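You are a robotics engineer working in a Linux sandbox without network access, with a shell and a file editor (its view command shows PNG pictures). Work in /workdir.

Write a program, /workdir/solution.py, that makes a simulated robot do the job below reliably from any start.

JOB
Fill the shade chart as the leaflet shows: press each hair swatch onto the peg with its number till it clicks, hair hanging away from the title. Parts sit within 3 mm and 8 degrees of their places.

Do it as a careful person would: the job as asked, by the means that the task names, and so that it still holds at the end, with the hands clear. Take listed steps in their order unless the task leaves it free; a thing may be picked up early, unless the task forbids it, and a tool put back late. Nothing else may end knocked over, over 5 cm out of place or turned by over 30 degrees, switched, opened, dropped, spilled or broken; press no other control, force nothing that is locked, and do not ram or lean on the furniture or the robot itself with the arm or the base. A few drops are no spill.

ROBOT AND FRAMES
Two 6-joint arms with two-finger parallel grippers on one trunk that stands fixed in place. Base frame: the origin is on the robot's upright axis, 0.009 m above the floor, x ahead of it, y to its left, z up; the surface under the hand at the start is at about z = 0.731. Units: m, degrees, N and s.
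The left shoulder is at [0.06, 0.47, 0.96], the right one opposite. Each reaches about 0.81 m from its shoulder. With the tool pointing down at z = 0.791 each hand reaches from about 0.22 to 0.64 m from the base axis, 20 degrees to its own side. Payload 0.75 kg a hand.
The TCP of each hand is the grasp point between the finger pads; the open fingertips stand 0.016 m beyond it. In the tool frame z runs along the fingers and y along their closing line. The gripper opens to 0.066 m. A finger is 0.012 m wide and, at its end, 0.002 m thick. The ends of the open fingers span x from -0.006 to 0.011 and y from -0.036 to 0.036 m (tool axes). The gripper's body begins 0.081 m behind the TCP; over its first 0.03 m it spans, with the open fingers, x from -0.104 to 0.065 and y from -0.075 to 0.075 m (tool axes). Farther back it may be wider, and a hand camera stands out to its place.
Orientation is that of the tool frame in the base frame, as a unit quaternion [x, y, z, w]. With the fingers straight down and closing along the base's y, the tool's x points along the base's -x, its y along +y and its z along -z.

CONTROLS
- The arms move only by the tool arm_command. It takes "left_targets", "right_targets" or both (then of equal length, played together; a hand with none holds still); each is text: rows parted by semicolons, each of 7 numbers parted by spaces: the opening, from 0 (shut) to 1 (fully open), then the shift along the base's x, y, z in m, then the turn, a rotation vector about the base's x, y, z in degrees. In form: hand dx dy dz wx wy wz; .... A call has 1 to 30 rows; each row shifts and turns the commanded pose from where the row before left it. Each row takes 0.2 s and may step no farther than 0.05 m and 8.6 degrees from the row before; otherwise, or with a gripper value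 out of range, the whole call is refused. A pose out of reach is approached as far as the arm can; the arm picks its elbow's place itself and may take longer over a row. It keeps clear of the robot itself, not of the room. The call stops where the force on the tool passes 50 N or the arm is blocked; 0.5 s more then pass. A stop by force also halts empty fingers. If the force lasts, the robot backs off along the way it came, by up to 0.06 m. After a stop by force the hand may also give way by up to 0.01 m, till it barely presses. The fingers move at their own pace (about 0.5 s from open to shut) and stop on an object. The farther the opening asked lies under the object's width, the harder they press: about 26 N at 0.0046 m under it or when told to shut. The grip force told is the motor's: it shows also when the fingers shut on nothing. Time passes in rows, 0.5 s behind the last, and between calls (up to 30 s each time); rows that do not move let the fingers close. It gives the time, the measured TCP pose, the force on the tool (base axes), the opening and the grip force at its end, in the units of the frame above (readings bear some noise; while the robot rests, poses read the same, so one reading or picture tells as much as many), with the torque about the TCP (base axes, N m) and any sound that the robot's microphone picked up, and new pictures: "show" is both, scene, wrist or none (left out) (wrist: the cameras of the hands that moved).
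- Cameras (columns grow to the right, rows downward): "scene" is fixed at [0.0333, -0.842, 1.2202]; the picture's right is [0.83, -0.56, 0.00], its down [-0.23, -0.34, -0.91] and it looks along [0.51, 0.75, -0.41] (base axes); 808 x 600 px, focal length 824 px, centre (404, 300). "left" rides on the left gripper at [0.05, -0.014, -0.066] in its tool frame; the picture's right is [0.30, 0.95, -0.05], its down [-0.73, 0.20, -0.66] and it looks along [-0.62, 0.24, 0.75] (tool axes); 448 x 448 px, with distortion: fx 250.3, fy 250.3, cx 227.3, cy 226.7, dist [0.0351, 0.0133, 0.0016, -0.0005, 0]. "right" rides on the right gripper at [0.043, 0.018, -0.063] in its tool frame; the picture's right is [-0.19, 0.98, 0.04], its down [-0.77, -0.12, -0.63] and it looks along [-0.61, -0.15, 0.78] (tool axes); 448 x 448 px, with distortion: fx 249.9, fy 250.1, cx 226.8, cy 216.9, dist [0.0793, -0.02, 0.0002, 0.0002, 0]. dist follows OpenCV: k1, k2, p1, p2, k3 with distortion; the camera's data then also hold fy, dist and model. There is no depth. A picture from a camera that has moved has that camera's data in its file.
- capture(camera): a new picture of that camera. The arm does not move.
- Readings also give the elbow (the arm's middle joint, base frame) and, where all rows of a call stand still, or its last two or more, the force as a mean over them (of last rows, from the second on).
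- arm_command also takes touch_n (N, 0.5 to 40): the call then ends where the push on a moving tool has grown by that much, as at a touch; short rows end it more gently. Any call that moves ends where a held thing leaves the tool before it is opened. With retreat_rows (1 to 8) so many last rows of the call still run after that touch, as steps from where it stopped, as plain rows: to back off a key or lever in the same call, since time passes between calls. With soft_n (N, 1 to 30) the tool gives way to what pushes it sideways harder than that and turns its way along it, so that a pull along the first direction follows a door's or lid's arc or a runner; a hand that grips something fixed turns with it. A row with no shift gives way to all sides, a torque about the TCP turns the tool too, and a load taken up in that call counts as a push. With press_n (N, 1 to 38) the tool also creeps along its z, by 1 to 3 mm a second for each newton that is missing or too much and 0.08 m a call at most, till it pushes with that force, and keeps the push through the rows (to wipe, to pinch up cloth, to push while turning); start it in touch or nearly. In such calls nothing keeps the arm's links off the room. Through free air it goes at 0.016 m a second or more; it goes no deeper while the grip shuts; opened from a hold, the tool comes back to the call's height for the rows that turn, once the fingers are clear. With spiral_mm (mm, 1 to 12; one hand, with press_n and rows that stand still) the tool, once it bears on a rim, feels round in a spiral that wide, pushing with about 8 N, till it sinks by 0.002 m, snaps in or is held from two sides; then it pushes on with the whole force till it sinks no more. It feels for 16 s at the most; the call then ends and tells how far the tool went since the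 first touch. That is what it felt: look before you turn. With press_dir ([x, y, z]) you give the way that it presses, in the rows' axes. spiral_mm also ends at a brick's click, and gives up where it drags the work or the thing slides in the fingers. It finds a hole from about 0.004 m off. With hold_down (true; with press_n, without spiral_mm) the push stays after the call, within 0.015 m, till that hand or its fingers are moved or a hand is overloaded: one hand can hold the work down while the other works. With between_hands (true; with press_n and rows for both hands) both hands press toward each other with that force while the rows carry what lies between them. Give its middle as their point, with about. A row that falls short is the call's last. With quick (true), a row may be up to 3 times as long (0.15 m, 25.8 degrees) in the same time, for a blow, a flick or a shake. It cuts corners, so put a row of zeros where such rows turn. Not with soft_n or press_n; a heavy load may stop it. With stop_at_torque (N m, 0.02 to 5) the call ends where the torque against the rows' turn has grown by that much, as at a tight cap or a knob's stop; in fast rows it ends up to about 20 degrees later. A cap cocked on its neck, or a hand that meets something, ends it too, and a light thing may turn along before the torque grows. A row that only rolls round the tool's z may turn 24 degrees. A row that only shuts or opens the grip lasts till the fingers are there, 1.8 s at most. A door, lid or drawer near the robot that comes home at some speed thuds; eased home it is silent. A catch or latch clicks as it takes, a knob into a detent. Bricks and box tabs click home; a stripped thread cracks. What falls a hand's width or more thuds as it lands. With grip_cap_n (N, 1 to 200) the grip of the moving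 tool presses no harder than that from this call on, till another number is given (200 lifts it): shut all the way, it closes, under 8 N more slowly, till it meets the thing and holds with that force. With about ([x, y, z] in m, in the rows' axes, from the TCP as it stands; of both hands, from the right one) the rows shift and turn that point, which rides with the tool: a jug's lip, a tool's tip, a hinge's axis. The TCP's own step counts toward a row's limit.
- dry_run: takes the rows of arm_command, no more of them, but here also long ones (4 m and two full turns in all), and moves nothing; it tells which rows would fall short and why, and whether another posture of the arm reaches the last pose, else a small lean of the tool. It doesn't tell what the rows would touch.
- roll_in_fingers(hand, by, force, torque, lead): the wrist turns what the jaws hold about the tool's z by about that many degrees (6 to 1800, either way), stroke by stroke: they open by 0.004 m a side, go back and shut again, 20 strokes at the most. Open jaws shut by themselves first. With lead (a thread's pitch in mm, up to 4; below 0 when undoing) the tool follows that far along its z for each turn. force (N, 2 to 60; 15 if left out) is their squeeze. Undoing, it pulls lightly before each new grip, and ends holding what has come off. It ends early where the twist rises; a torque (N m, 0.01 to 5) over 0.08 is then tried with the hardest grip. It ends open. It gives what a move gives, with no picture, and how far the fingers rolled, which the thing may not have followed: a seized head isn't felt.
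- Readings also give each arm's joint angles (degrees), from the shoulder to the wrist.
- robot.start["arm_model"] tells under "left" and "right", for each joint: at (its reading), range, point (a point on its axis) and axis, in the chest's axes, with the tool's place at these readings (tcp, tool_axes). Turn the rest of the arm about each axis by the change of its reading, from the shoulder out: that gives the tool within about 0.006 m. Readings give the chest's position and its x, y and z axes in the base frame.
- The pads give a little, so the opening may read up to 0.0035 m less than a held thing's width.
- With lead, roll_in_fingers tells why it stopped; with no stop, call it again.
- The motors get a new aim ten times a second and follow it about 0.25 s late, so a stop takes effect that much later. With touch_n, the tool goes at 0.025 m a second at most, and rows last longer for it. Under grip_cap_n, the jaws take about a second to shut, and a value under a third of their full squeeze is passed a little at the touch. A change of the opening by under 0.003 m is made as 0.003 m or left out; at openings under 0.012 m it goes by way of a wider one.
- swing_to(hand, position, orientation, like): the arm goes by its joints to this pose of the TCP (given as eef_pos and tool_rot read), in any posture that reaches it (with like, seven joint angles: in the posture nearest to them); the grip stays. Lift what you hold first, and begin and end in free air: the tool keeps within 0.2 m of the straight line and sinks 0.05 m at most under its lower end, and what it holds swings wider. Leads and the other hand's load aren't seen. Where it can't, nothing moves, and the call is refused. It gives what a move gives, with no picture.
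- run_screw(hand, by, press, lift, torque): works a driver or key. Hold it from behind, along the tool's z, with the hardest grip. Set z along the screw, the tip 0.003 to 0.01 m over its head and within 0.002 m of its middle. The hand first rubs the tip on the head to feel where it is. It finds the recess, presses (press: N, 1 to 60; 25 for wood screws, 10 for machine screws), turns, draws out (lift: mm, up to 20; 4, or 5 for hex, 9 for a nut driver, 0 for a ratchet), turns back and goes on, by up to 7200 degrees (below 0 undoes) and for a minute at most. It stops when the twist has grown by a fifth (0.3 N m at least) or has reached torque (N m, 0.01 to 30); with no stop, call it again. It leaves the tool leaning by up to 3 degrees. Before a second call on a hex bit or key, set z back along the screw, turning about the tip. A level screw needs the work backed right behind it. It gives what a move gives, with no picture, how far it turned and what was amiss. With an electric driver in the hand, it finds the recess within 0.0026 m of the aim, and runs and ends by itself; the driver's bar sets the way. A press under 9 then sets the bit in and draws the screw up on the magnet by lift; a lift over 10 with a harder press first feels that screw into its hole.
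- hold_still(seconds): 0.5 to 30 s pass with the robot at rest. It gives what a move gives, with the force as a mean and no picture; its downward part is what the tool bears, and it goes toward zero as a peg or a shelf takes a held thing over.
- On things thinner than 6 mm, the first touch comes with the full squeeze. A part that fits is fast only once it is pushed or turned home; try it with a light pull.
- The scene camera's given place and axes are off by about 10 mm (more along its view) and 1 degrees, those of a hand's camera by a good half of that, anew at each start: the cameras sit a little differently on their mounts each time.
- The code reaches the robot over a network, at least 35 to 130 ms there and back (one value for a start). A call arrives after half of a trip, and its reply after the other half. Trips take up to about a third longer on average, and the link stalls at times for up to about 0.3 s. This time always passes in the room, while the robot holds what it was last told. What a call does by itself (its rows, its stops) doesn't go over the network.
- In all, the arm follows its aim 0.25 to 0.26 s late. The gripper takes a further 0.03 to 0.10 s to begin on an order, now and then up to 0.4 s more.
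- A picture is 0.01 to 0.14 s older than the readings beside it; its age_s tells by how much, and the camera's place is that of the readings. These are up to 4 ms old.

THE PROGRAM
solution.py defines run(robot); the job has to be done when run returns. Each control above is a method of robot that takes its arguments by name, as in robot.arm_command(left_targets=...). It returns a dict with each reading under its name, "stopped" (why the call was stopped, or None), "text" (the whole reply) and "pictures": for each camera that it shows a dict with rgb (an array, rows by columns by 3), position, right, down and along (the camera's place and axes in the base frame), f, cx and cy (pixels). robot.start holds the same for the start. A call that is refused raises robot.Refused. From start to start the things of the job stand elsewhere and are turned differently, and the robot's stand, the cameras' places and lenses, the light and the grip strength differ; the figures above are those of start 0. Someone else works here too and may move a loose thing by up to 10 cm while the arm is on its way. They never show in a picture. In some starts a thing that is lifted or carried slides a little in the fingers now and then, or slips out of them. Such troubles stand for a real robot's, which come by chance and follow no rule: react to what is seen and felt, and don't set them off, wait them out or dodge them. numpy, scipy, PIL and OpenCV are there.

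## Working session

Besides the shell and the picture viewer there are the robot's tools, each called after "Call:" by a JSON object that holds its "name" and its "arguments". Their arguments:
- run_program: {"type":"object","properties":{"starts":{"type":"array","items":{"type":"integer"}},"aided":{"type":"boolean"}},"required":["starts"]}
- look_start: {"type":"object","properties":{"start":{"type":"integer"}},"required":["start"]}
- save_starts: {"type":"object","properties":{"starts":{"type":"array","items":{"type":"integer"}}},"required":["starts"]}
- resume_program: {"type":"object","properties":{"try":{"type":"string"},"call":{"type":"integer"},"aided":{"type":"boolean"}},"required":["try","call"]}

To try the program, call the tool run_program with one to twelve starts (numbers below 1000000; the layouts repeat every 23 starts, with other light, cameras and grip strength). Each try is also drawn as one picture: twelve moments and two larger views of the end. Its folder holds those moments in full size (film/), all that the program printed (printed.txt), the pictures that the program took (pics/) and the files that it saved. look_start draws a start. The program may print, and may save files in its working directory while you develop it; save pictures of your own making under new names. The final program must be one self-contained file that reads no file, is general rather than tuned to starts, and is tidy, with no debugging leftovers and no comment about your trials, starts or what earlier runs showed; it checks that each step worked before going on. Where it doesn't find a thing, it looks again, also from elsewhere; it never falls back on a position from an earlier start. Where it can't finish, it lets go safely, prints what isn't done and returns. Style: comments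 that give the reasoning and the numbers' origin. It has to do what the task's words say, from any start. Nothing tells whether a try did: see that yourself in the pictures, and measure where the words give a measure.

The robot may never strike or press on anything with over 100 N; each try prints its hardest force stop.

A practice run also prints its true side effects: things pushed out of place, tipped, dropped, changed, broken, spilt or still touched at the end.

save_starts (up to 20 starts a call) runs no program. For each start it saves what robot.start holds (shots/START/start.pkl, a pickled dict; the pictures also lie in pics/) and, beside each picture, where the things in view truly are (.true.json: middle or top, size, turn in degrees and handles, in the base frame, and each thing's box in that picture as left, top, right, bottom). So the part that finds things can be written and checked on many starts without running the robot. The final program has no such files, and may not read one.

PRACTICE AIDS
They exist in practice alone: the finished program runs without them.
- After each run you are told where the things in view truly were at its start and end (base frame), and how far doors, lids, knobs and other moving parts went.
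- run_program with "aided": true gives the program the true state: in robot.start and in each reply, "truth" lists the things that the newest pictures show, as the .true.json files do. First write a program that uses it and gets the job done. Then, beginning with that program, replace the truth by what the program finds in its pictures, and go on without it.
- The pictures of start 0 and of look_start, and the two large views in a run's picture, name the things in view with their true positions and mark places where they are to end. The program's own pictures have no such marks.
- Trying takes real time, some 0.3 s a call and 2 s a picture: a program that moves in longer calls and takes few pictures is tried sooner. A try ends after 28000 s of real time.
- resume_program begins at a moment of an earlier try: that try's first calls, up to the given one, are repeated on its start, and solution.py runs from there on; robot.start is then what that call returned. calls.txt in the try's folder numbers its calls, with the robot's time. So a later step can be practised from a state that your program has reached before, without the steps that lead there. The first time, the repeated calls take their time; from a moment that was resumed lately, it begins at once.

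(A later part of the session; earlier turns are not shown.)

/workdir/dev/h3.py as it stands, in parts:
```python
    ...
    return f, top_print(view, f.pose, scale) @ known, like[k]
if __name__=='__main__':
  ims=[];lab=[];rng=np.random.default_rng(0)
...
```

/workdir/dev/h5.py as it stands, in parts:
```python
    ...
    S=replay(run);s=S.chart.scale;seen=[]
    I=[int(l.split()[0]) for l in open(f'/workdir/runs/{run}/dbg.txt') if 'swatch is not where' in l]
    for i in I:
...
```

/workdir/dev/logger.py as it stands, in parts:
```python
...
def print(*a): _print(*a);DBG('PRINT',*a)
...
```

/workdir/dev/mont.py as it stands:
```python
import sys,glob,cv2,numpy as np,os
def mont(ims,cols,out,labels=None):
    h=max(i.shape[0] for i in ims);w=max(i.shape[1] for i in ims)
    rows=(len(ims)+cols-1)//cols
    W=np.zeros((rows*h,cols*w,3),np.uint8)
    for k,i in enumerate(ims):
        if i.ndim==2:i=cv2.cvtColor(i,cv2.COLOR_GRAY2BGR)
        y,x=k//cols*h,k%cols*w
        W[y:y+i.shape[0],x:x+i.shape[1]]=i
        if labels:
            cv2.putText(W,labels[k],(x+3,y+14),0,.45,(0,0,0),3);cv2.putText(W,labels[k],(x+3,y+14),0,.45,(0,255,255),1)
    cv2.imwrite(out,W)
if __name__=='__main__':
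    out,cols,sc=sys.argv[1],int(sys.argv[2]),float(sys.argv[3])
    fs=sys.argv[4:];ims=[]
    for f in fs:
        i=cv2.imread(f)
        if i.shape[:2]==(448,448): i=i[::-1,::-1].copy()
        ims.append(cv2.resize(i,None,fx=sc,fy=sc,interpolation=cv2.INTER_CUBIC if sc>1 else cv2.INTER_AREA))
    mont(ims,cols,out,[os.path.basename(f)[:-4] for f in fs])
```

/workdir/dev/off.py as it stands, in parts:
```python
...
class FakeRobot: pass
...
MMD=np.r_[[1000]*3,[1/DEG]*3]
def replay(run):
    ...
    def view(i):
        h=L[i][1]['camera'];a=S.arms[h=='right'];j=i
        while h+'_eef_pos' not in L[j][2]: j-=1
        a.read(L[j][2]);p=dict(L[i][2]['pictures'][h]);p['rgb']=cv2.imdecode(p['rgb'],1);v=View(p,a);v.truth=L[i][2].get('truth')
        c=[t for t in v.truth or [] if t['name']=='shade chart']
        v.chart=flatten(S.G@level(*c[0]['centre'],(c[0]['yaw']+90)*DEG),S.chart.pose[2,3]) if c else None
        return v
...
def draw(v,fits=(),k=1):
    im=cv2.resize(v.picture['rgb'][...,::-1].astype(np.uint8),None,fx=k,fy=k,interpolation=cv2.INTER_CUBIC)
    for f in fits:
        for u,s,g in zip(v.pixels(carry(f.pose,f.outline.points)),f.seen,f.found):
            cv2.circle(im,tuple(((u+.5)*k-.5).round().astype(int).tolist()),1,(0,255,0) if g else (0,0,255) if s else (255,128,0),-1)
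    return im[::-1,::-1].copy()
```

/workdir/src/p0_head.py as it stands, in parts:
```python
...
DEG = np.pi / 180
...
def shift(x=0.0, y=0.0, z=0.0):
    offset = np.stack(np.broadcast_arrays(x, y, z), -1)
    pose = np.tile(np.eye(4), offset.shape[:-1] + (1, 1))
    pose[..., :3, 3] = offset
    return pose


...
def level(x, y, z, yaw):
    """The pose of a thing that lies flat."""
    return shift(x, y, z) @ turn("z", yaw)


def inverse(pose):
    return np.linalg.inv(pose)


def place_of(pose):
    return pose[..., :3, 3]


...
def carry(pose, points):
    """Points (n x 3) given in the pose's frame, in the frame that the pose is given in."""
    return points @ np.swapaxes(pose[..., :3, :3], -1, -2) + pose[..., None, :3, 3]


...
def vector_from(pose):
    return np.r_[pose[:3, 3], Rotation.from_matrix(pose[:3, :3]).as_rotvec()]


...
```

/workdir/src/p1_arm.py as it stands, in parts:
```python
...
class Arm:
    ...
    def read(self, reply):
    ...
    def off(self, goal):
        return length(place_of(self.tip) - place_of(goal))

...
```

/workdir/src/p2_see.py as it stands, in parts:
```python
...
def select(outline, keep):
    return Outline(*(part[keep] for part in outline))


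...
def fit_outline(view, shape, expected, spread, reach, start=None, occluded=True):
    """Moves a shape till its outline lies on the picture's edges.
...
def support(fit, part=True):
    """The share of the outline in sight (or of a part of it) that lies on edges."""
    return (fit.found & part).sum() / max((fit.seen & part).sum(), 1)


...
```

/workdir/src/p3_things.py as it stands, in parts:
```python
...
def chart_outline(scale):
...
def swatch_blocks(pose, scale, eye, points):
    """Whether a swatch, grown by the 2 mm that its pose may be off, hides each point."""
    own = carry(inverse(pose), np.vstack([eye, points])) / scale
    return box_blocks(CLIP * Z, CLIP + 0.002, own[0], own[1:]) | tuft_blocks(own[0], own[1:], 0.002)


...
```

```bash
cd /workdir && cat src/p7_plan.py dev/logger.py dev/off.py dev/mk.py dev/x1.py dev/seg.sh dev/v2.py dev/sub.py; ls runs | tail -20
```

```text
# ---------------------------------------------------------------------------
# Planning. Each arm reaches only its own half of the chart, and far places only with the hand
# leaning out. So a swatch often has to be set down and taken anew, or by the other hand.
# ---------------------------------------------------------------------------

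# The tip's pose on the swatch, the width between the pads, and how unwelcome the grasp is (one
# more move of the swatch costs 1). A firm grasp will do for pressing; the others only fetch.
Grasp = namedtuple("Grasp", "arm tip width cost firm")
PLAY = 0.013    # the fingers open this much wider than what they take


def all_grasps(arms, scale):
    grasps = []
    # Beyond these pitches the hand's body or camera would come within 0.03 m of the table.
    for arm, yaw, pitch in itertools.product(arms, (0, 180), range(-30, 41, 5)):
        def add(x, z, turned, roll, width, cost):
            tip = (shift(x * scale, 0, z) @ stance((yaw + turned) * DEG, pitch * DEG, roll * DEG)
                   @ shift(z=0.005))
            grasps.append(Grasp(arm, tip, width * scale, cost + 0.5 * (pitch / 40) ** 2,
                                cost == 0 and abs(pitch) <= 25))
        # The clip by its sides, with the tips 5 mm over its underside.
        for roll in (0, 7, -7, 14, -14):
            add(0, 0.0105, 0, roll, 2 * CLIP[1], abs(roll) / 14)
        # The clip by its ends, one finger above the root of the hair.
        add(0, 0.006 + 0.010 * scale, 90, 0, 2 * CLIP[0], 1.2)
        # The hair, with the tips down on the table.
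        for x, width in ((-0.030, 0.025), (-0.046, 0.030)):
            add(x, 0.0065, 0, 0, width, 1.2 - 10 * x)
    return grasps


def poses_within(start, goal):
    """The chart's poses on its way from one pose to another."""
    step = vector_from(inverse(start) @ goal)
    count = int(length(step[:3]) / 0.003 + length(step[3:]) / DEG) + 1
    return np.array([start @ pose_from(step * (k + 1) / count) for k in range(count)])


class Planner:
    def __init__(self, scene):
        self.scene, self.chart = scene, scene.chart
        self.grasps = all_grasps(scene.arms, self.chart.scale)
        self.firm = [grasp for grasp in self.grasps if grasp.firm]
        self.berths = []    # other poses that the chart is yet to be slid to

    def costs(self, poses, grasps):
        """The cost of each grasp (columns) on a swatch at each pose; infinite if it can't be."""
        costs = np.full((len(poses), len(grasps)), np.inf)
        for column, grasp in enumerate(grasps):
            tips = poses @ grasp.tip
            slack = grasp.arm.slack(tips)
            able = slack > 0
            room = self.scene.room(tips[able])
            twist = grasp.arm.joints_for(tips[able])[:, 5] / np.pi
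            costs[able, column] = np.where(room > 0.012, grasp.cost / 2 + 0.15 * twist**2
                                           + 0.3 * np.exp(-slack[able] / (4 * DEG))
                                           + 0.6 * np.exp(-np.abs(room) / 0.015), np.inf)
        return costs

    def crowding(self, swatch, grasp):
        """A cost for fingers that would come down close to, or on, a neighbour or the board."""
        chart = self.chart
        aside = (grasp.width + PLAY) / 2 + 0.003
        fingers = carry(upright(swatch.pose, chart.scale) @ grasp.tip,
                        grid([-0.005, 0.005], [-aside, aside], [-0.004]))
        gaps = [length(fingers[:, None, :2] - spine(other.pose, chart.scale)[:, :2]).min() - 0.016
                for other in self.scene.loose if other is not swatch]
        if swatch.pose[2, 3] < chart.table + 0.005:
            gaps.append(chart.beyond(fingers).min())
        return np.interp(min(gaps, default=1), [-0.01, 0.0, 0.005], [6, 2, 0])

    def leeway(self, poses):
        """How far swatches lie from the chart and its way, less the room to take them."""
        points = spine(poses, self.chart.scale)
        ways = [poses_within(self.chart.pose, berth) for berth in self.berths]
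        room = np.array([0.035, 0.025, 0.025, 0.025])
        return np.min([(self.chart.beyond(points, pose) - room).min(-1)
                       for pose in np.vstack([self.chart.pose[None], *ways])], 0)

    def spots(self, swatch, clearing):
        """Free places to set a swatch down."""
        chart, scene = self.chart, self.scene
        x, y, yaw = grid(np.arange(0.27, 0.56, 0.035), np.arange(-0.48, 0.49, 0.04),
                         np.arange(0, 360, 30) * DEG).T
        spots = level(x, y, chart.table, yaw)
        spots = spots[self.leeway(spots) > 0.015]
        if not clearing and not chart.filled.intersection(LAST_ROW):
            # Drawn in, the chart covers all the table that both hands reach. The lanes between
            # the last row's pegs then serve for handing over.
            lanes = (PEGS[LAST_ROW][1:] + PEGS[LAST_ROW][:-1]) / 2
            lanes = chart.pose @ shift(*lanes.T * chart.scale)
            spots = np.vstack([spots, lanes[lanes[:, 0, 3] < 0.38]])
        for other in scene.loose:
            if other is not swatch:
                spots = spots[spacing(spots, other.pose, chart.scale) > 0.058]
        return spots

    def next_move(self, swatch, seat, clearing=False):
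        """The first move of the cheapest way to a seat: a grasp, and a spot or None for the seat."""
        spots = self.spots(swatch, clearing)
        at_spots, at_seat = self.costs(spots, self.firm), self.costs(seat[None], self.firm)[0]
        holding = at_seat
        for _ in range(3):
            lying = 1 + (at_spots + holding).min(1)
            holding = np.minimum(at_seat, (at_spots + lying[:, None]).min(0))
        if clearing:
            lying = np.minimum(lying, 3)
        moves = []
        at_start = self.costs(upright(swatch.pose, self.chart.scale)[None], self.grasps)[0]
        for grasp, cost in zip(self.grasps, at_start):
            if np.isfinite(cost):
                cost += self.crowding(swatch, grasp)
                if grasp.firm and not clearing:
                    moves.append((cost + self.costs(seat[None], [grasp])[0, 0], grasp, None))
                onward = self.costs(spots, [grasp])[:, 0] + lying + apart(spots, swatch.pose) / 2
                moves.append((cost + onward.min(), grasp, spots[onward.argmin()]))
        cost, grasp, spot = min(moves, key=lambda move: move[0], default=(np.inf, None, None))
        if not np.isfinite(cost):
            raise DeadEnd("no hand can bring its swatch there")
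        return grasp, spot




import pickle as _pickle
np.set_printoptions(precision=1,suppress=True,linewidth=200)
MMD=np.r_[[1000]*3,[1/DEG]*3]
_DBG=open('dbg.txt','w')
def _fmt(a):
    if isinstance(a,Grasp):
        y,n,r=Rotation.from_matrix((a.tip@POINTING_DOWN)[:3,:3]).as_euler('ZYX')/DEG
        return '%s(%d,%d%s%s)'%(a.arm.side[0].upper(),abs(round(y)),round(-n),',r%d'%round(r) if abs(r)>1 else '',',hair%d'%(a.tip[0,3]*1000) if a.tip[0,3]<-.02 else '')
    if isinstance(a,np.ndarray) and a.shape==(4,4): return '<%.0f %.0f %.0f %.0fd>'%(*a[:3,3]*1000,yaw_of(a)/DEG)
    if isinstance(a,(float,np.floating)): return '%.3g'%a
    return str(a)
def DBG(*a):
    _DBG.write('%d %.0fs %s\n'%(len(_LOG.log)-1,max(x[2].get('time_s',0) for x in _LOG.log[-3:]),' '.join(map(_fmt,a))));_DBG.flush()
_settle=Arm.settle
def _s(self,goal,**k):
    n=len(_LOG.log);_settle(self,goal,**k);DBG('   settle',len(_LOG.log)-n,(place_of(self.tip)-place_of(goal))*1000)
Arm.settle=_s
_grip=Arm.grip
def _g(self,o):
    _grip(self,o);DBG('   grip',o*1000.,self.width*1000)
Arm.grip=_g
_print=print
def print(*a): _print(*a);DBG('PRINT',*a)
class _Logged:
    def __init__(self, robot):
        self._r=robot; self.start=robot.start; self.Refused=robot.Refused; self.log=[('start',{},self._slim(robot.start))]
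    def _slim(self,d):
        d=dict(d)
        if d.get('pictures'):
            d['pictures']={c:dict(p,rgb=cv2.imencode('.png',p['rgb'])[1]) for c,p in d['pictures'].items()}
        return d
    def __getattr__(self,n):
        f=getattr(self._r,n)
        def g(**k):
            d=f(**k); self.log.append((n,k,self._slim(d)))
            h=[l for l in d['text'].split('\n') if l.startswith('heard')]
            if h: DBG('   ',h)
            if d['stopped'] and 'spiral_mm' not in k: DBG('STOP',d['stopped'])
            return d
        return g
_run=run
_LOG=None
_bear=Scene.get_bearings
def _b(self,aside):
    try: _bear(self,aside)
    except Setback as e: DBG('SETBACK bearings',e);raise
    _pickle.dump(({a.side:{k:getattr(a,k) for k in 'base_error joint_error sag tip_in_tool camera'.split()} for a in self.arms},self.chart.pose,self.chart.scale,self.leaflet.__dict__,[summary(f) for f in self.fields],[(w.pose,w.merit,summary(w.readings)) for w in self.loose if w.readings]),open('cal.pkl','wb'))
    DBG('bearings',self.chart.pose,self.chart.scale,len(self.loose),sorted(self.matches()))
Scene.get_bearings=_b
def run(robot):
    global _LOG
    _LOG=r=_Logged(robot)
    try: _run(r)
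    finally: _pickle.dump(r.log,open('log.pkl','wb'))
import sys,pickle,glob,json,time,os
sys.path.insert(0,'/workdir/dev')
from mont import mont
for f in sorted(glob.glob('/workdir/src/p*.py')): exec(compile(open(f).read(),f,'exec'))
np.set_printoptions(precision=2,suppress=True,linewidth=220)
class FakeRobot: pass
def load(run):
    L=pickle.load(open(f'{run}/log.pkl','rb'))
    for n,k,d in L:
        for p in (d.get('pictures') or {}).values(): p['rgb']=cv2.imdecode(p['rgb'],1)
    return L
def survey(s):
    L=load(f'/workdir/runs/006_start{s}');r=FakeRobot();r.start=L[0][2]
    arms={h:Arm(r,h) for h in ('left','right')};V=[]
    for n,k,d in L[1:]:
        if n=='capture':
            V.append(View(d['pictures'][k['camera']],arms[k['camera']]));V[-1].truth=d['truth']
        else:
            for a in arms.values(): a.read(d)
    return arms,V,r.start['truth'],L
STARTS=[1,2,3,4,5,6,7,8,9,10,11,23]
def calibrated(s):
    arms,V,truth,L=survey(s);P,pose,scale=pickle.load(open('/workdir/dev/cal.pkl','rb'))[s]
    for h,a in arms.items(): a.__dict__.update(P[h])
    for v in V: v.locate()
    chart=Chart();chart.pose,chart.scale=pose,scale
    return arms,V,chart,truth,L
MMD=np.r_[[1000]*3,[1/DEG]*3]
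def replay(run):
    run=glob.glob(f'/workdir/runs/{run}')[0]
    L=pickle.load(open(f'{run}/log.pkl','rb'));r=FakeRobot();r.start=L[0][2];S=Scene(r)
    P,S.chart.pose,S.chart.scale,*rest=pickle.load(open(f'{run}/cal.pkl','rb'))
    for a in S.arms: a.__dict__.update(P[a.side])
    S.leaflet=Leaflet.__new__(Leaflet);S.leaflet.__dict__.update(rest[0]);S.fields=[[Reading(*f,1000.)] for f in rest[1]]
    S.log=L;S.caps=[i for i,x in enumerate(L) if x[0]=='capture' and x[1]['camera']!='scene']
    if 'truth' in r.start:
        c=[t for t in r.start['truth'] if t['name']=='shade chart'][0]
        S.G=S.chart.pose@inverse(level(*c['centre'][:2],c['foot_top_z'][0]+.016*S.chart.scale,(c['yaw']+90)*DEG))
    def view(i):
        h=L[i][1]['camera'];a=S.arms[h=='right'];j=i
        while h+'_eef_pos' not in L[j][2]: j-=1
        a.read(L[j][2]);p=dict(L[i][2]['pictures'][h]);p['rgb']=cv2.imdecode(p['rgb'],1);v=View(p,a);v.truth=L[i][2].get('truth')
        c=[t for t in v.truth or [] if t['name']=='shade chart']
        v.chart=flatten(S.G@level(*c[0]['centre'],(c[0]['yaw']+90)*DEG),S.chart.pose[2,3]) if c else None
        return v
    S.view=view
    return S
def draw(v,fits=(),k=1):
    im=cv2.resize(v.picture['rgb'][...,::-1].astype(np.uint8),None,fx=k,fy=k,interpolation=cv2.INTER_CUBIC)
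    for f in fits:
        for u,s,g in zip(v.pixels(carry(f.pose,f.outline.points)),f.seen,f.found):
            cv2.circle(im,tuple(((u+.5)*k-.5).round().astype(int).tolist()),1,(0,255,0) if g else (0,0,255) if s else (255,128,0),-1)
    return im[::-1,::-1].copy()
"""mk.py [exp.py [run_dir]]: builds solution.py = src + experiment + logger, with the run's calibration embedded"""
import sys,glob,base64
t=''.join(open(f).read() for f in sorted(glob.glob('/workdir/src/p*.py')))
if len(sys.argv)>2:
    t+='''

_STATE=%r
def restore(robot):
    import base64,pickle
    robot.start['pictures']={h:dict(position=[0,0,0],right=X,down=Y,along=Z) for h in ('left','right')}
    S=Scene(robot);P,S.chart.pose,S.chart.scale,*rest=pickle.loads(base64.b64decode(_STATE))
    for a in S.arms: a.__dict__.update(P[a.side])
    if rest:
        S.leaflet=Leaflet.__new__(Leaflet);S.leaflet.__dict__.update(rest[0])
        S.fields=[[Reading(*f,1000.)] for f in rest[1]]
        for pose,merit,r in rest[2]:
            S.loose.append(Swatch(pose,merit));S.loose[-1].readings=[Reading(*r,30.)]
    return S
'''%base64.b64encode(open(sys.argv[2]+'/cal.pkl','rb').read())
if len(sys.argv)>1: t+='\n\n'+open(sys.argv[1]).read()
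open('/workdir/solution.py','w').write(t+open('/workdir/dev/logger.py').read())
compile(open('/workdir/solution.py').read(),'solution.py','exec')
def run(robot):
    scene=restore(robot);job=Job(scene);chart=scene.chart
    home=chart.pose;near=shift(DRAWN_IN - home[0, 3]) @ home
    job.slide_chart(near);job.planner.berths=[home]
    for peg in range(4): job.fill(peg)
    print(sorted(chart.filled))
awk -v a=$2 -v b=$3 '$1>=a && $1<=b' /workdir/runs/$1/dbg.txt | grep -vE "${4:-NOTHING}" | cut -c1-${5:-190}
exec(open('/workdir/dev/off.py').read())
S=replay('010_start1');ims=[];lab=[]
for i in (88,353,391,336):
    v=S.view(i);o=chart_outline(S.chart.scale)
    f=fit_outline(v,lambda e:o,v.chart,[.02]*3+[3*DEG]*3,12);print(i,support(f),f.found.sum(),vector_from(inverse(v.chart)@f.pose)*MMD)
    ims.append(draw(v,[f],2));lab.append(str(i))
mont(ims,2,'/workdir/v/m.png',lab)
def sub(p,*pairs):
    p='/workdir/src/'+p;t=open(p).read()
    for a,b in zip(pairs[::2],pairs[1::2]):
        if isinstance(a,tuple):
            i=t.index(a[0]);j=t.index(a[1],i) if a[1] else len(t);t=t[:i]+b+t[j:];continue
        assert t.count(a)==1,(p,a,t.count(a))
        t=t.replace(a,b)
    open(p,'w').write(t)
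006_start11
006_start2
006_start23
006_start3
006_start4
006_start5
006_start6
006_start7
006_start8
006_start9
007_start1
008_start1
009_start1
010_start1
010_start3
011_start1
012_start0
012_start2
012_start4
012_start6
```

```bash
cd /workdir && bash dev/seg.sh 012_start0 54 175 "settle|grip" | head -70; cat > dev/v3.py <<'E'
exec(open('/workdir/dev/off.py').read())
ims=[];lab=[]
for run,ii in (('012_start0',(123,)),('012_start6',(211,)),('012_start2',(269,))):
    S=replay(run)
    for i in ii:
        i=max(c for c in S.caps if c<=i)
        v=S.view(i);o=chart_outline(S.chart.scale)
        f=fit_outline(v,lambda e:o,v.chart,[.02]*3+[3*DEG]*3,12);print(i,support(f),f.found.sum(),f.seen.sum(),vector_from(inverse(v.chart)@f.pose)*MMD)
        ims.append(draw(v,[f],2));lab.append(run+' '+str(i))
mont(ims,2,'/workdir/v/m.png',lab)
E
python3 dev/v3.py
```

```text
54 76s bearings <534 -84 746 0d> 0.946 12 [0, 1, 2, 3, 4, 5, 6, 7, 8, 9, 10, 11]
59 116s PLAN 9 R(0,-5) <333 -216 731 -24d> <445 -320 731 -30d>
62 128s    inspect 1.39 [-0.1  0.4  0.   0.   0.   0.3]
68 136s    in_hand 0.886 [ 0.5  0.   0.6  0.  -2.2  0.9]
76 150s    chart [-0.2 -0.  -0.1  0.1  0.1 -0.1]
82 158s    chart [ 0.7  0.9  0.   0.  -0.  -0. ]
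86 166s    slid [-0.4 -0.4 -0.8  0.2 -0.3  0.1] 0.0113 [12.0, -15.9, -6.0]
86 166s    slid [ 1.   0.1 -0.3  0.  -0.2  0.2] 0.0113 [10.3, 9.5, -7.4]
87 170s    slid [-0.1 -0.2 -0.8  0.4 -0.2  0.1] 0.0113 [9.9, -15.9, -5.8]
87 170s    slid [ 1.2  0.5 -0.2 -0.1 -0.3  0.1] 0.0113 [7.9, 8.8, -7.0]
88 173s    slid [-1.2  0.2 -0.4  0.2 -0.3  0.3] 0.0113 [9.7, -14.4, -6.3]
88 173s    slid [ 0.   1.3 -0.3 -0.3  0.1  0.3] 0.0113 [7.1, 8.7, -7.9]
89 176s    slid [-1.   0.5 -0.3  0.3 -0.3  0.1] 0.0113 [7.5, -15.0, -6.3]
89 176s    slid [-0.5  1.4 -0.3 -0.3 -0.2 -0.1] 0.0113 [5.8, 8.7, -7.9]
97 189s    chart [-0.1  0.5 -0.6  0.2  0.1 -0.2]
97 189s PLAN 0 R(0,40,hair-40) <756 -329 731 -11d> <550 -360 731 90d>
100 198s    inspect 1.44 [-0.6  0.2  0.   0.   0.  -0.3]
107 209s    in_hand 0.89 [ 0.1  0.1  0.3  0.2 -0.2  0. ]
112 216s PLAN 0 R(0,25) <549 -359 731 90d> None
114 219s    inspect 1.34 [-2.1  0.1  3.1 -3.2 -0.4 -0. ]
123 232s    in_hand 0.908 [ 1.2  0.3 -2.1 -0.8  0.2  1.1]
123 232s    setback the chart is not where it was
130 246s SETBACK 0 the chart is not where it was
130 246s PLAN 0 R(0,25) <549 -361 734 90d> None
132 248s    inspect 1.36 [-0.  -0.3 -0.4 -2.1 -0.1 -0.6]
139 260s    in_hand 0.885 [ 1.1  0.2 -2.   0.   0.5  1.3]
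139 260s    chart [-0.6  0.6  1.3  0.3  0.2  0.1]
143 264s    in_hand 0.879 [-0.1  0.1  0.  -0.  -0.1  0.2]
143 264s    setback the chart is not where it was
151 278s SETBACK 0 the chart is not where it was
151 278s PLAN 0 R(0,25) <546 -359 734 89d> None
153 281s    inspect 1.27 [-0.1 -0.3 -2.7  0.   0.  -0.7]
161 293s    in_hand 0.915 [ 1.1 -0.   0.3 -0.   0.7  0.1]
161 293s    chart [ 0.7 -0.9  0.6  0.4 -0.   0.4]
166 297s    in_hand 0.913 [-0.  -0.  -0.   0.   0.3 -0.1]
166 297s    setback the chart is not where it was
174 312s SETBACK 0 the chart is not where it was
174 312s PLAN 0 R(0,25) <547 -358 731 89d> None
123 0.6632653061224489 65 98 [0.13 1.03 1.59 0.22 0.46 0.05]
211 0.788235294117647 67 85 [-0.98  0.29  0.35 -0.13 -0.03 -0.17]
260 0.7898089171974523 124 157 [ 0.21  0.66  1.01 -0.11  0.13  0.41]
```

View /workdir/v/m.png

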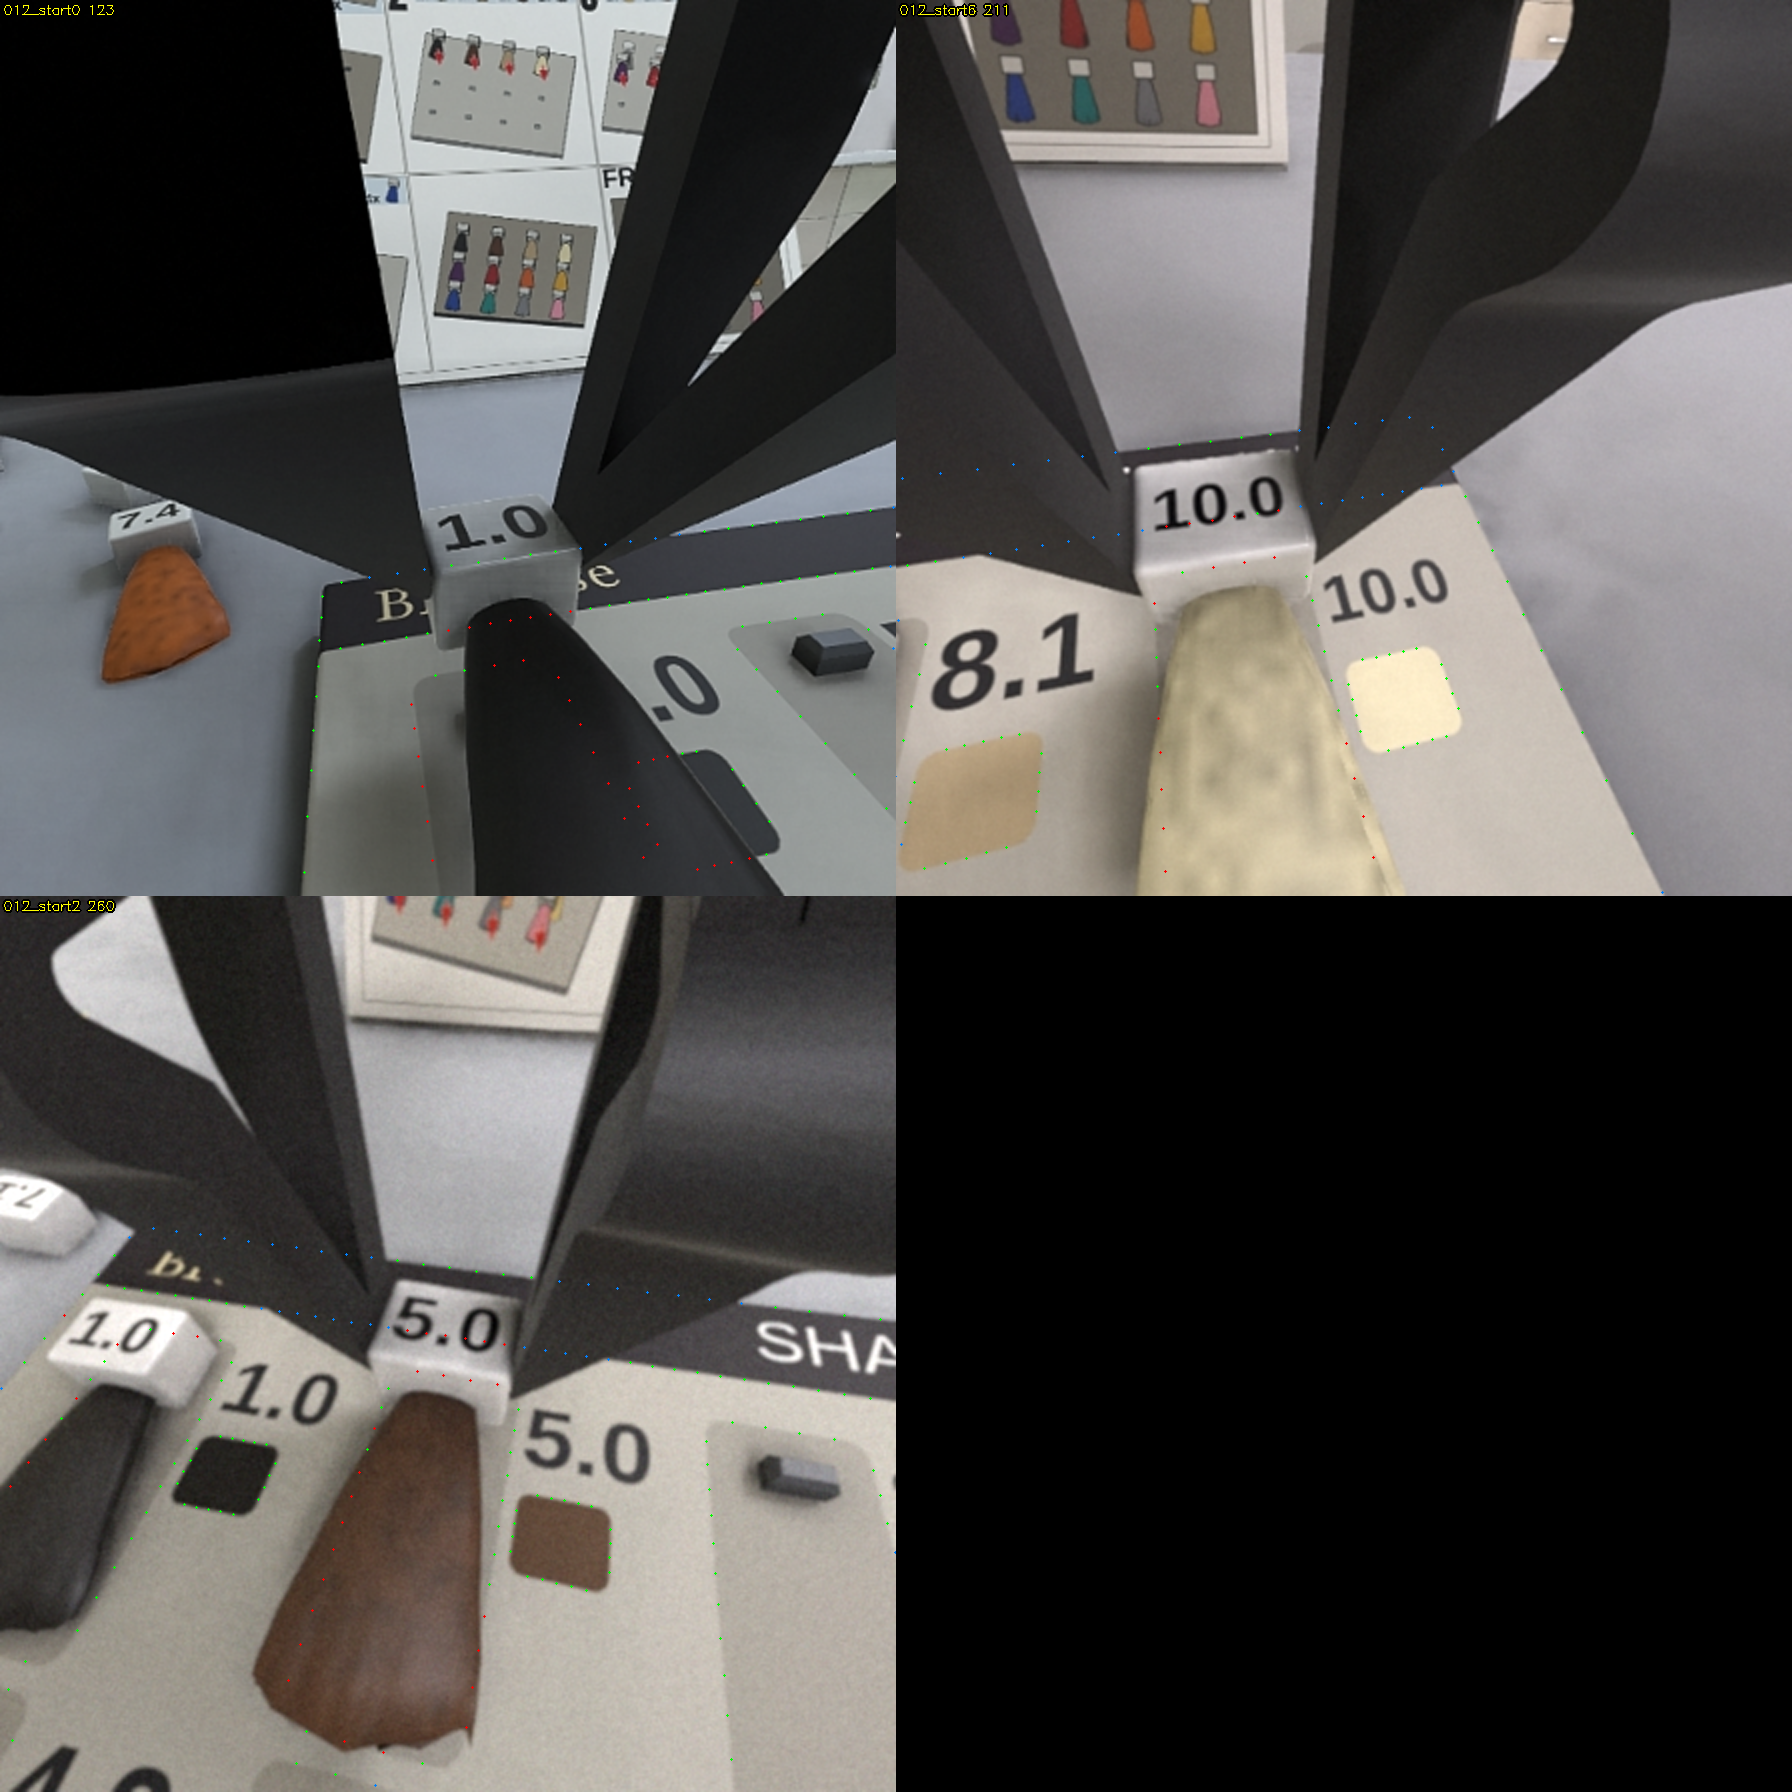

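```bash
cd /workdir && cat > dev/v4.py <<'E'
exec(open('/workdir/dev/off.py').read())
def tposes(S,v):
    out=[]
    for t in v.truth:
        if 'swatch' in t['name']:
            p=S.G@level(*t['centre'][:2],t['foot_top_z'][0],(t['yaw']+90)*DEG)@shift(.024*S.chart.scale)
            out.append(p)
    return out
if __name__=='__main__':
  for run in ('012_start0','012_start6','012_start2'):
    S=replay(run)
    ii=sorted({int(l.split()[0]) for l in open(f'/workdir/runs/{run}/dbg.txt') if 'setback the chart' in l})
    for i in ii[::max(1,len(ii)//14)]:
        v=S.view(i);o=chart_outline(S.chart.scale)
        if v.chart is None: print(i,'nochart');continue
        for sw in tposes(S,v): o=select(o,~swatch_blocks(sw,S.chart.scale,place_of(v.pose),carry(v.chart,o.points)))
        st=None
        for r in (12,8):
            f=fit_outline(v,lambda e:o,v.chart,[.02]*3+[3*DEG]*3,r,st);st=f.pose
        print(run,i,'%.2f'%support(f),f.found.sum(),f.seen.sum(),vector_from(inverse(v.chart)@f.pose)*MMD)
E
python3 dev/v4.py; python3 - <<'E'
exec(open('/workdir/dev/off.py').read())
S=replay('012_start0');v=S.view(123)
for t in v.truth: print(t)
E
```

```text
012_start0 123 0.89 48 54 [-0.09  1.16  1.36  0.16  0.23 -0.02]
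012_start0 247 1.00 73 73 [ 0.62  0.55  0.55  0.13 -0.07  0.13]
012_start0 351 1.00 68 68 [ 0.26 -0.07 -0.15  0.12 -0.27  0.49]
012_start0 469 1.00 69 69 [ 0.43  0.1  -0.55  0.13 -0.6   0.44]
012_start0 582 1.00 59 59 [ 0.37  0.14 -0.14  0.17 -0.31  0.47]
012_start0 677 1.00 40 40 [0.13 0.79 1.95 0.1  0.39 0.53]
012_start0 783 1.00 66 66 [ 0.41  0.14  0.4   0.05 -0.03  0.41]
012_start0 887 1.00 68 68 [ 0.36  0.29 -0.86  0.06 -0.8   0.39]
012_start0 981 1.00 57 57 [ 0.45  0.26 -0.11  0.12 -0.17  0.51]
012_start0 1109 1.00 103 103 [-0.07 -0.03  0.21  0.05 -0.02  0.26]
012_start0 1237 1.00 130 130 [-0.04  0.11  0.21  0.04 -0.2   0.34]
012_start0 1353 1.00 73 73 [ 0.02  0.26  0.16  0.   -0.04  0.3 ]
012_start0 1454 1.00 97 97 [-0.3  -0.06  0.24  0.09 -0.09  0.27]
012_start0 1565 1.00 124 124 [-0.12  0.28  0.32  0.02 -0.27  0.38]
012_start0 1667 1.00 139 139 [-0.2   0.1   0.13 -0.05 -0.27  0.39]
012_start0 1765 1.00 70 70 [ 0.02  0.21  0.4  -0.04  0.    0.33]
012_start6 211 1.00 52 52 [-1.    0.26  0.35 -0.12 -0.07 -0.15]
012_start6 242 1.00 47 47 [-0.63  0.57  0.06 -0.2  -0.07 -0.29]
012_start6 275 1.00 44 44 [-0.9   0.42  0.21 -0.08 -0.   -0.21]
012_start6 307 1.00 46 46 [-0.81  0.33  0.29 -0.06 -0.11 -0.2 ]
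012_start6 342 1.00 42 42 [-0.51  0.87  0.47  0.05 -0.03 -0.26]
012_start6 375 1.00 46 46 [-0.77  0.79  0.64 -0.07 -0.06 -0.2 ]
012_start6 408 1.00 44 44 [-0.68  0.41  0.08 -0.13 -0.02 -0.17]
012_start6 933 0.87 107 123 [-0.27  0.46  0.14  0.19  0.04 -0.1 ]
012_start6 981 0.97 107 110 [-0.22 -0.03  0.44  0.12  0.04  0.43]
012_start6 1018 0.98 106 108 [-0.28 -0.04 -0.17 -0.   -0.    0.5 ]
012_start6 1054 1.00 100 100 [-0.56 -0.21  0.78 -0.2   0.04  0.35]
012_start6 1091 0.99 106 107 [-0.56  0.16  0.56 -0.19  0.02  0.48]
012_start6 1129 0.99 105 106 [-0.73 -0.77  0.48 -0.11  0.1  -0.49]
012_start6 1163 0.97 109 112 [ 0.34  0.22  0.42 -0.02  0.02 -0.49]
012_start6 1199 0.97 108 111 [ 0.1   0.36  0.11  0.13  0.09 -0.48]
012_start6 1235 0.98 95 97 [-0.05  0.09 -0.13  0.04 -0.01 -0.4 ]
012_start6 1274 0.97 102 105 [ 0.12  0.17 -0.16 -0.01  0.03 -0.44]
012_start2 260 1.00 103 103 [ 0.19  0.67  0.96 -0.12  0.09  0.41]
{'name': 'hair swatch', 'centre': [0.431, 0.033, 0.782], 'size': [0.029, 0.063, 0.016], 'yaw': -89.0, 'tilt': 0, 'foot_top_z': [0.773, 0.79]}
{'name': 'hair swatch', 'centre': [0.631, -0.328, 0.739], 'size': [0.029, 0.063, 0.016], 'yaw': -94.0, 'tilt': 0, 'foot_top_z': [0.731, 0.747]}
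{'name': 'hair swatch', 'centre': [0.654, 0.241, 0.739], 'size': [0.029, 0.063, 0.016], 'yaw': 123.0, 'tilt': 0, 'foot_top_z': [0.731, 0.747]}
{'name': 'hair swatch', 'centre': [0.557, 0.213, 0.739], 'size': [0.029, 0.063, 0.016], 'yaw': 71.0, 'tilt': 0, 'foot_top_z': [0.731, 0.747]}
{'name': 'hair swatch', 'centre': [0.611, 0.136, 0.739], 'size': [0.029, 0.063, 0.016], 'yaw': 58.0, 'tilt': 0, 'foot_top_z': [0.731, 0.747]}
{'name': 'hair swatch', 'centre': [0.355, -0.357, 0.739], 'size': [0.029, 0.063, 0.016], 'yaw': -75.0, 'tilt': 0, 'foot_top_z': [0.731, 0.747]}
{'name': 'hair swatch', 'centre': [0.526, 0.117, 0.739], 'size': [0.029, 0.063, 0.016], 'yaw': -72.0, 'tilt': 0, 'foot_top_z': [0.731, 0.747]}
{'name': 'hair swatch', 'centre': [0.431, 0.134, 0.739], 'size': [0.029, 0.063, 0.016], 'yaw': -65.0, 'tilt': 0, 'foot_top_z': [0.731, 0.747]}
{'name': 'hair swatch', 'centre': [0.53, -0.284, 0.739], 'size': [0.029, 0.063, 0.016], 'yaw': -68.0, 'tilt': 0, 'foot_top_z': [0.731, 0.747]}
{'name': 'hair swatch', 'centre': [0.422, -0.309, 0.739], 'size': [0.029, 0.063, 0.016], 'yaw': -120.0, 'tilt': 0, 'foot_top_z': [0.731, 0.747]}
{'name': 'hair swatch', 'centre': [0.465, -0.429, 0.739], 'size': [0.029, 0.063, 0.016], 'yaw': -101.0, 'tilt': 0, 'foot_top_z': [0.731, 0.747]}
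{'name': 'hair swatch', 'centre': [0.344, 0.141, 0.739], 'size': [0.029, 0.063, 0.016], 'yaw': 117.0, 'tilt': 0, 'foot_top_z': [0.731, 0.747]}
{'name': 'shade chart', 'centre': [0.373, -0.084, 0.742], 'size': [0.304, 0.257, 0.022], 'yaw': -90.0, 'tilt': 0, 'foot_top_z': [0.731, 0.753]}
{'name': 'chart leaflet', 'centre': [0.79, -0.057, 0.859], 'size': [0.406, 0.186, 0.257], 'yaw': -89.0, 'tilt': 0, 'foot_top_z': [0.731, 0.988]}
```

```bash
cd /workdir && grep -E " chart \[|PLAN" runs/012_start0/dbg.txt | cut -c1-100 | head -50; bash dev/seg.sh 012_start6 880 990 "settle|grip" | head -50
```

```text
59 116s PLAN 9 R(0,-5) <333 -216 731 -24d> <445 -320 731 -30d>
76 150s    chart [-0.2 -0.  -0.1  0.1  0.1 -0.1]
82 158s    chart [ 0.7  0.9  0.   0.  -0.  -0. ]
97 189s    chart [-0.1  0.5 -0.6  0.2  0.1 -0.2]
97 189s PLAN 0 R(0,40,hair-40) <756 -329 731 -11d> <550 -360 731 90d>
112 216s PLAN 0 R(0,25) <549 -359 731 90d> None
130 246s PLAN 0 R(0,25) <549 -361 734 90d> None
139 260s    chart [-0.6  0.6  1.3  0.3  0.2  0.1]
151 278s PLAN 0 R(0,25) <546 -359 734 89d> None
161 293s    chart [ 0.7 -0.9  0.6  0.4 -0.   0.4]
174 312s PLAN 0 R(0,25) <547 -358 731 89d> None
182 324s    chart [ 0.2  0.1  0.3  0.5 -0.1  0. ]
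194 342s PLAN 0 R(0,25) <546 -358 731 90d> None
204 357s    chart [-0.6  0.8  1.5  0.2  0.3 -0.4]
215 374s PLAN 0 R(0,25) <546 -357 731 91d> None
230 399s PLAN 1 R(0,15) <656 -329 731 -4d> None
238 414s    chart [ 0.3 -0.5  0.5  0.   0.  -0.1]
242 417s    chart [ 0.1 -0.1  0.4  0.1  0.   0. ]
245 437s    chart [-1.2 -1.   0.6  0.1 -0.  -0. ]
255 462s PLAN 1 R(0,15) <656 -328 731 -4d> None
272 487s PLAN 1 R(0,15) <655 -325 731 -3d> None
290 514s PLAN 1 R(0,15) <654 -323 731 -3d> None
306 538s PLAN 1 R(0,15) <655 -324 731 -3d> None
323 563s PLAN 1 R(0,15) <656 -323 731 -2d> None
341 589s PLAN 1 R(0,15) <656 -321 731 -3d> None
359 614s PLAN 2 L(0,-20) <636 230 731 -147d> <308 -2 746 -0d>
375 645s PLAN 2 R(0,0) <307 -2 746 -0d> None
392 674s PLAN 2 R(0,0) <308 -1 746 -1d> None
408 698s PLAN 2 R(0,0) <309 -2 746 -1d> None
423 720s PLAN 2 R(0,0) <310 -1 746 -1d> None
444 748s PLAN 2 R(0,0) <312 -1 746 -1d> None
460 771s PLAN 2 R(0,0) <314 -2 746 -2d> None
476 795s PLAN 3 L(0,5) <537 221 731 162d> <308 -73 746 -0d>
494 830s PLAN 3 R(0,0) <309 -74 746 0d> None
510 859s PLAN 3 R(0,0) <310 -75 746 0d> None
526 882s PLAN 3 R(0,0) <310 -75 746 0d> None
543 906s PLAN 3 R(0,0) <312 -76 746 -1d> None
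558 928s PLAN 3 R(0,0) <312 -76 746 -2d> None
574 950s PLAN 3 R(0,0) <312 -76 746 -3d> None
589 972s PLAN 0 R(0,25) <546 -359 733 91d> None
605 1001s PLAN 0 R(0,25) <545 -357 731 93d> None
620 1027s PLAN 0 R(0,25) <544 -359 734 92d> None
638 1056s PLAN 0 R(0,25) <545 -356 731 92d> None
653 1081s PLAN 0 R(0,25) <545 -357 734 91d> None
668 1106s PLAN 0 R(0,25) <544 -357 733 93d> None
686 1135s PLAN 0 R(0,25) <544 -355 734 94d> None
702 1163s PLAN 1 R(0,15) <657 -320 731 -2d> None
718 1190s PLAN 1 R(0,15) <658 -319 731 -3d> None
734 1214s PLAN 1 R(0,15) <657 -318 731 -3d> None
753 1241s PLAN 1 R(0,20) <658 -317 731 -2d> None
888 1974s SETBACK 10 the fingers do not get down beside the swatch
888 1974s PLAN 10 R(0,15) <462 -8 751 3d> None
890 1977s    inspect 1.26 [0.1 0.3 0.4 0.4 0.1 0.3]
896 1994s     ['heard: snap']
896 1994s    pressed [ 0.4 -1.1  0.1 -0.4 -0.8  1.6] : it sank and bears again, or is held from two sides; the co [' [-0.0002, -0.0008, -0.0019]']
901 2000s    chart [-0.4 -1.1  0.2 -0.   0.   0.1]
901 2000s    seated 0.99 [ 0.6 -0.   0.5 -0.  -1.7 -0.1]
901 2000s PLAN 11 R(0,20) <665 -299 733 -29d> None
903 2004s    inspect 1.32 [2.2 0.7 0.  0.  0.  0.8]
913 2017s SETBACK 11 the fingers do not get down beside the swatch
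913 2017s PLAN 11 R(0,20) <667 -299 733 -29d> None
915 2019s    inspect 1.35 [-0.   0.3  0.   0.   0.  -0.2]
923 2031s    in_hand 0.961 [ 0.8  0.1 -0.1  0.3  0.1 -0.7]
923 2031s    chart [ 0.1  0.2  0.2 -0.1  0.  -0.1]
926 2034s    in_hand 0.96 [-0.   0.1  0.1  0.1 -0.2  0. ]
926 2034s    chart [-0.3  0.1  0.3 -0.   0.1  0.1]
930 2055s    pressed [ 1.7  1.   0.6 -0.5 -1.4 -2.1]  ['h: [-0.001, 0.0004, -0.0003]']
931 2055s    in_hand 0.962 [-0.9 -0.1  0.5 -0.2  1.1  0.1]
931 2055s    chart [ 0.1  0.4  0.5  0.2 -0.  -0.3]
932 2067s    pressed [-6.8  1.1  1.4  2.5 -1.8 -0.6]  [': [-0.0084, -0.0003, 0.0004]']
933 2067s    in_hand 0.96 [-0.3 -0.   0.2 -0.1 -0.1 -0. ]
933 2067s    setback the chart is not where it was
941 2081s SETBACK 11 the chart is not where it was
941 2081s PLAN 11 R(0,20) <666 -297 733 -28d> None
943 2083s    inspect 1.34 [-0.8 -0.2  0.   0.   0.   0.1]
951 2094s SETBACK 11 the fingers do not get down beside the swatch
951 2094s PLAN 11 R(0,20) <666 -297 733 -28d> None
953 2096s    inspect 1.3 [ 0.5 -0.1  0.   0.   0.  -0. ]
962 2108s    in_hand 0.962 [-0.   0.   0.6  0.1  0.  -0.2]
962 2108s    setback the chart is not where it was
969 2121s SETBACK 11 the chart is not where it was
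969 2121s PLAN 11 R(0,20) <665 -295 733 -28d> None
971 2123s    inspect 1.33 [ 0.8 -0.5  0.   0.   0.   0.1]
981 2136s    in_hand 0.958 [-0.9 -0.1  0.5  0.1  0.4 -0.2]
981 2136s    setback the chart is not where it was
989 2149s SETBACK 11 the chart is not where it was
989 2149s PLAN 11 R(0,20) <666 -296 733 -28d> None
```

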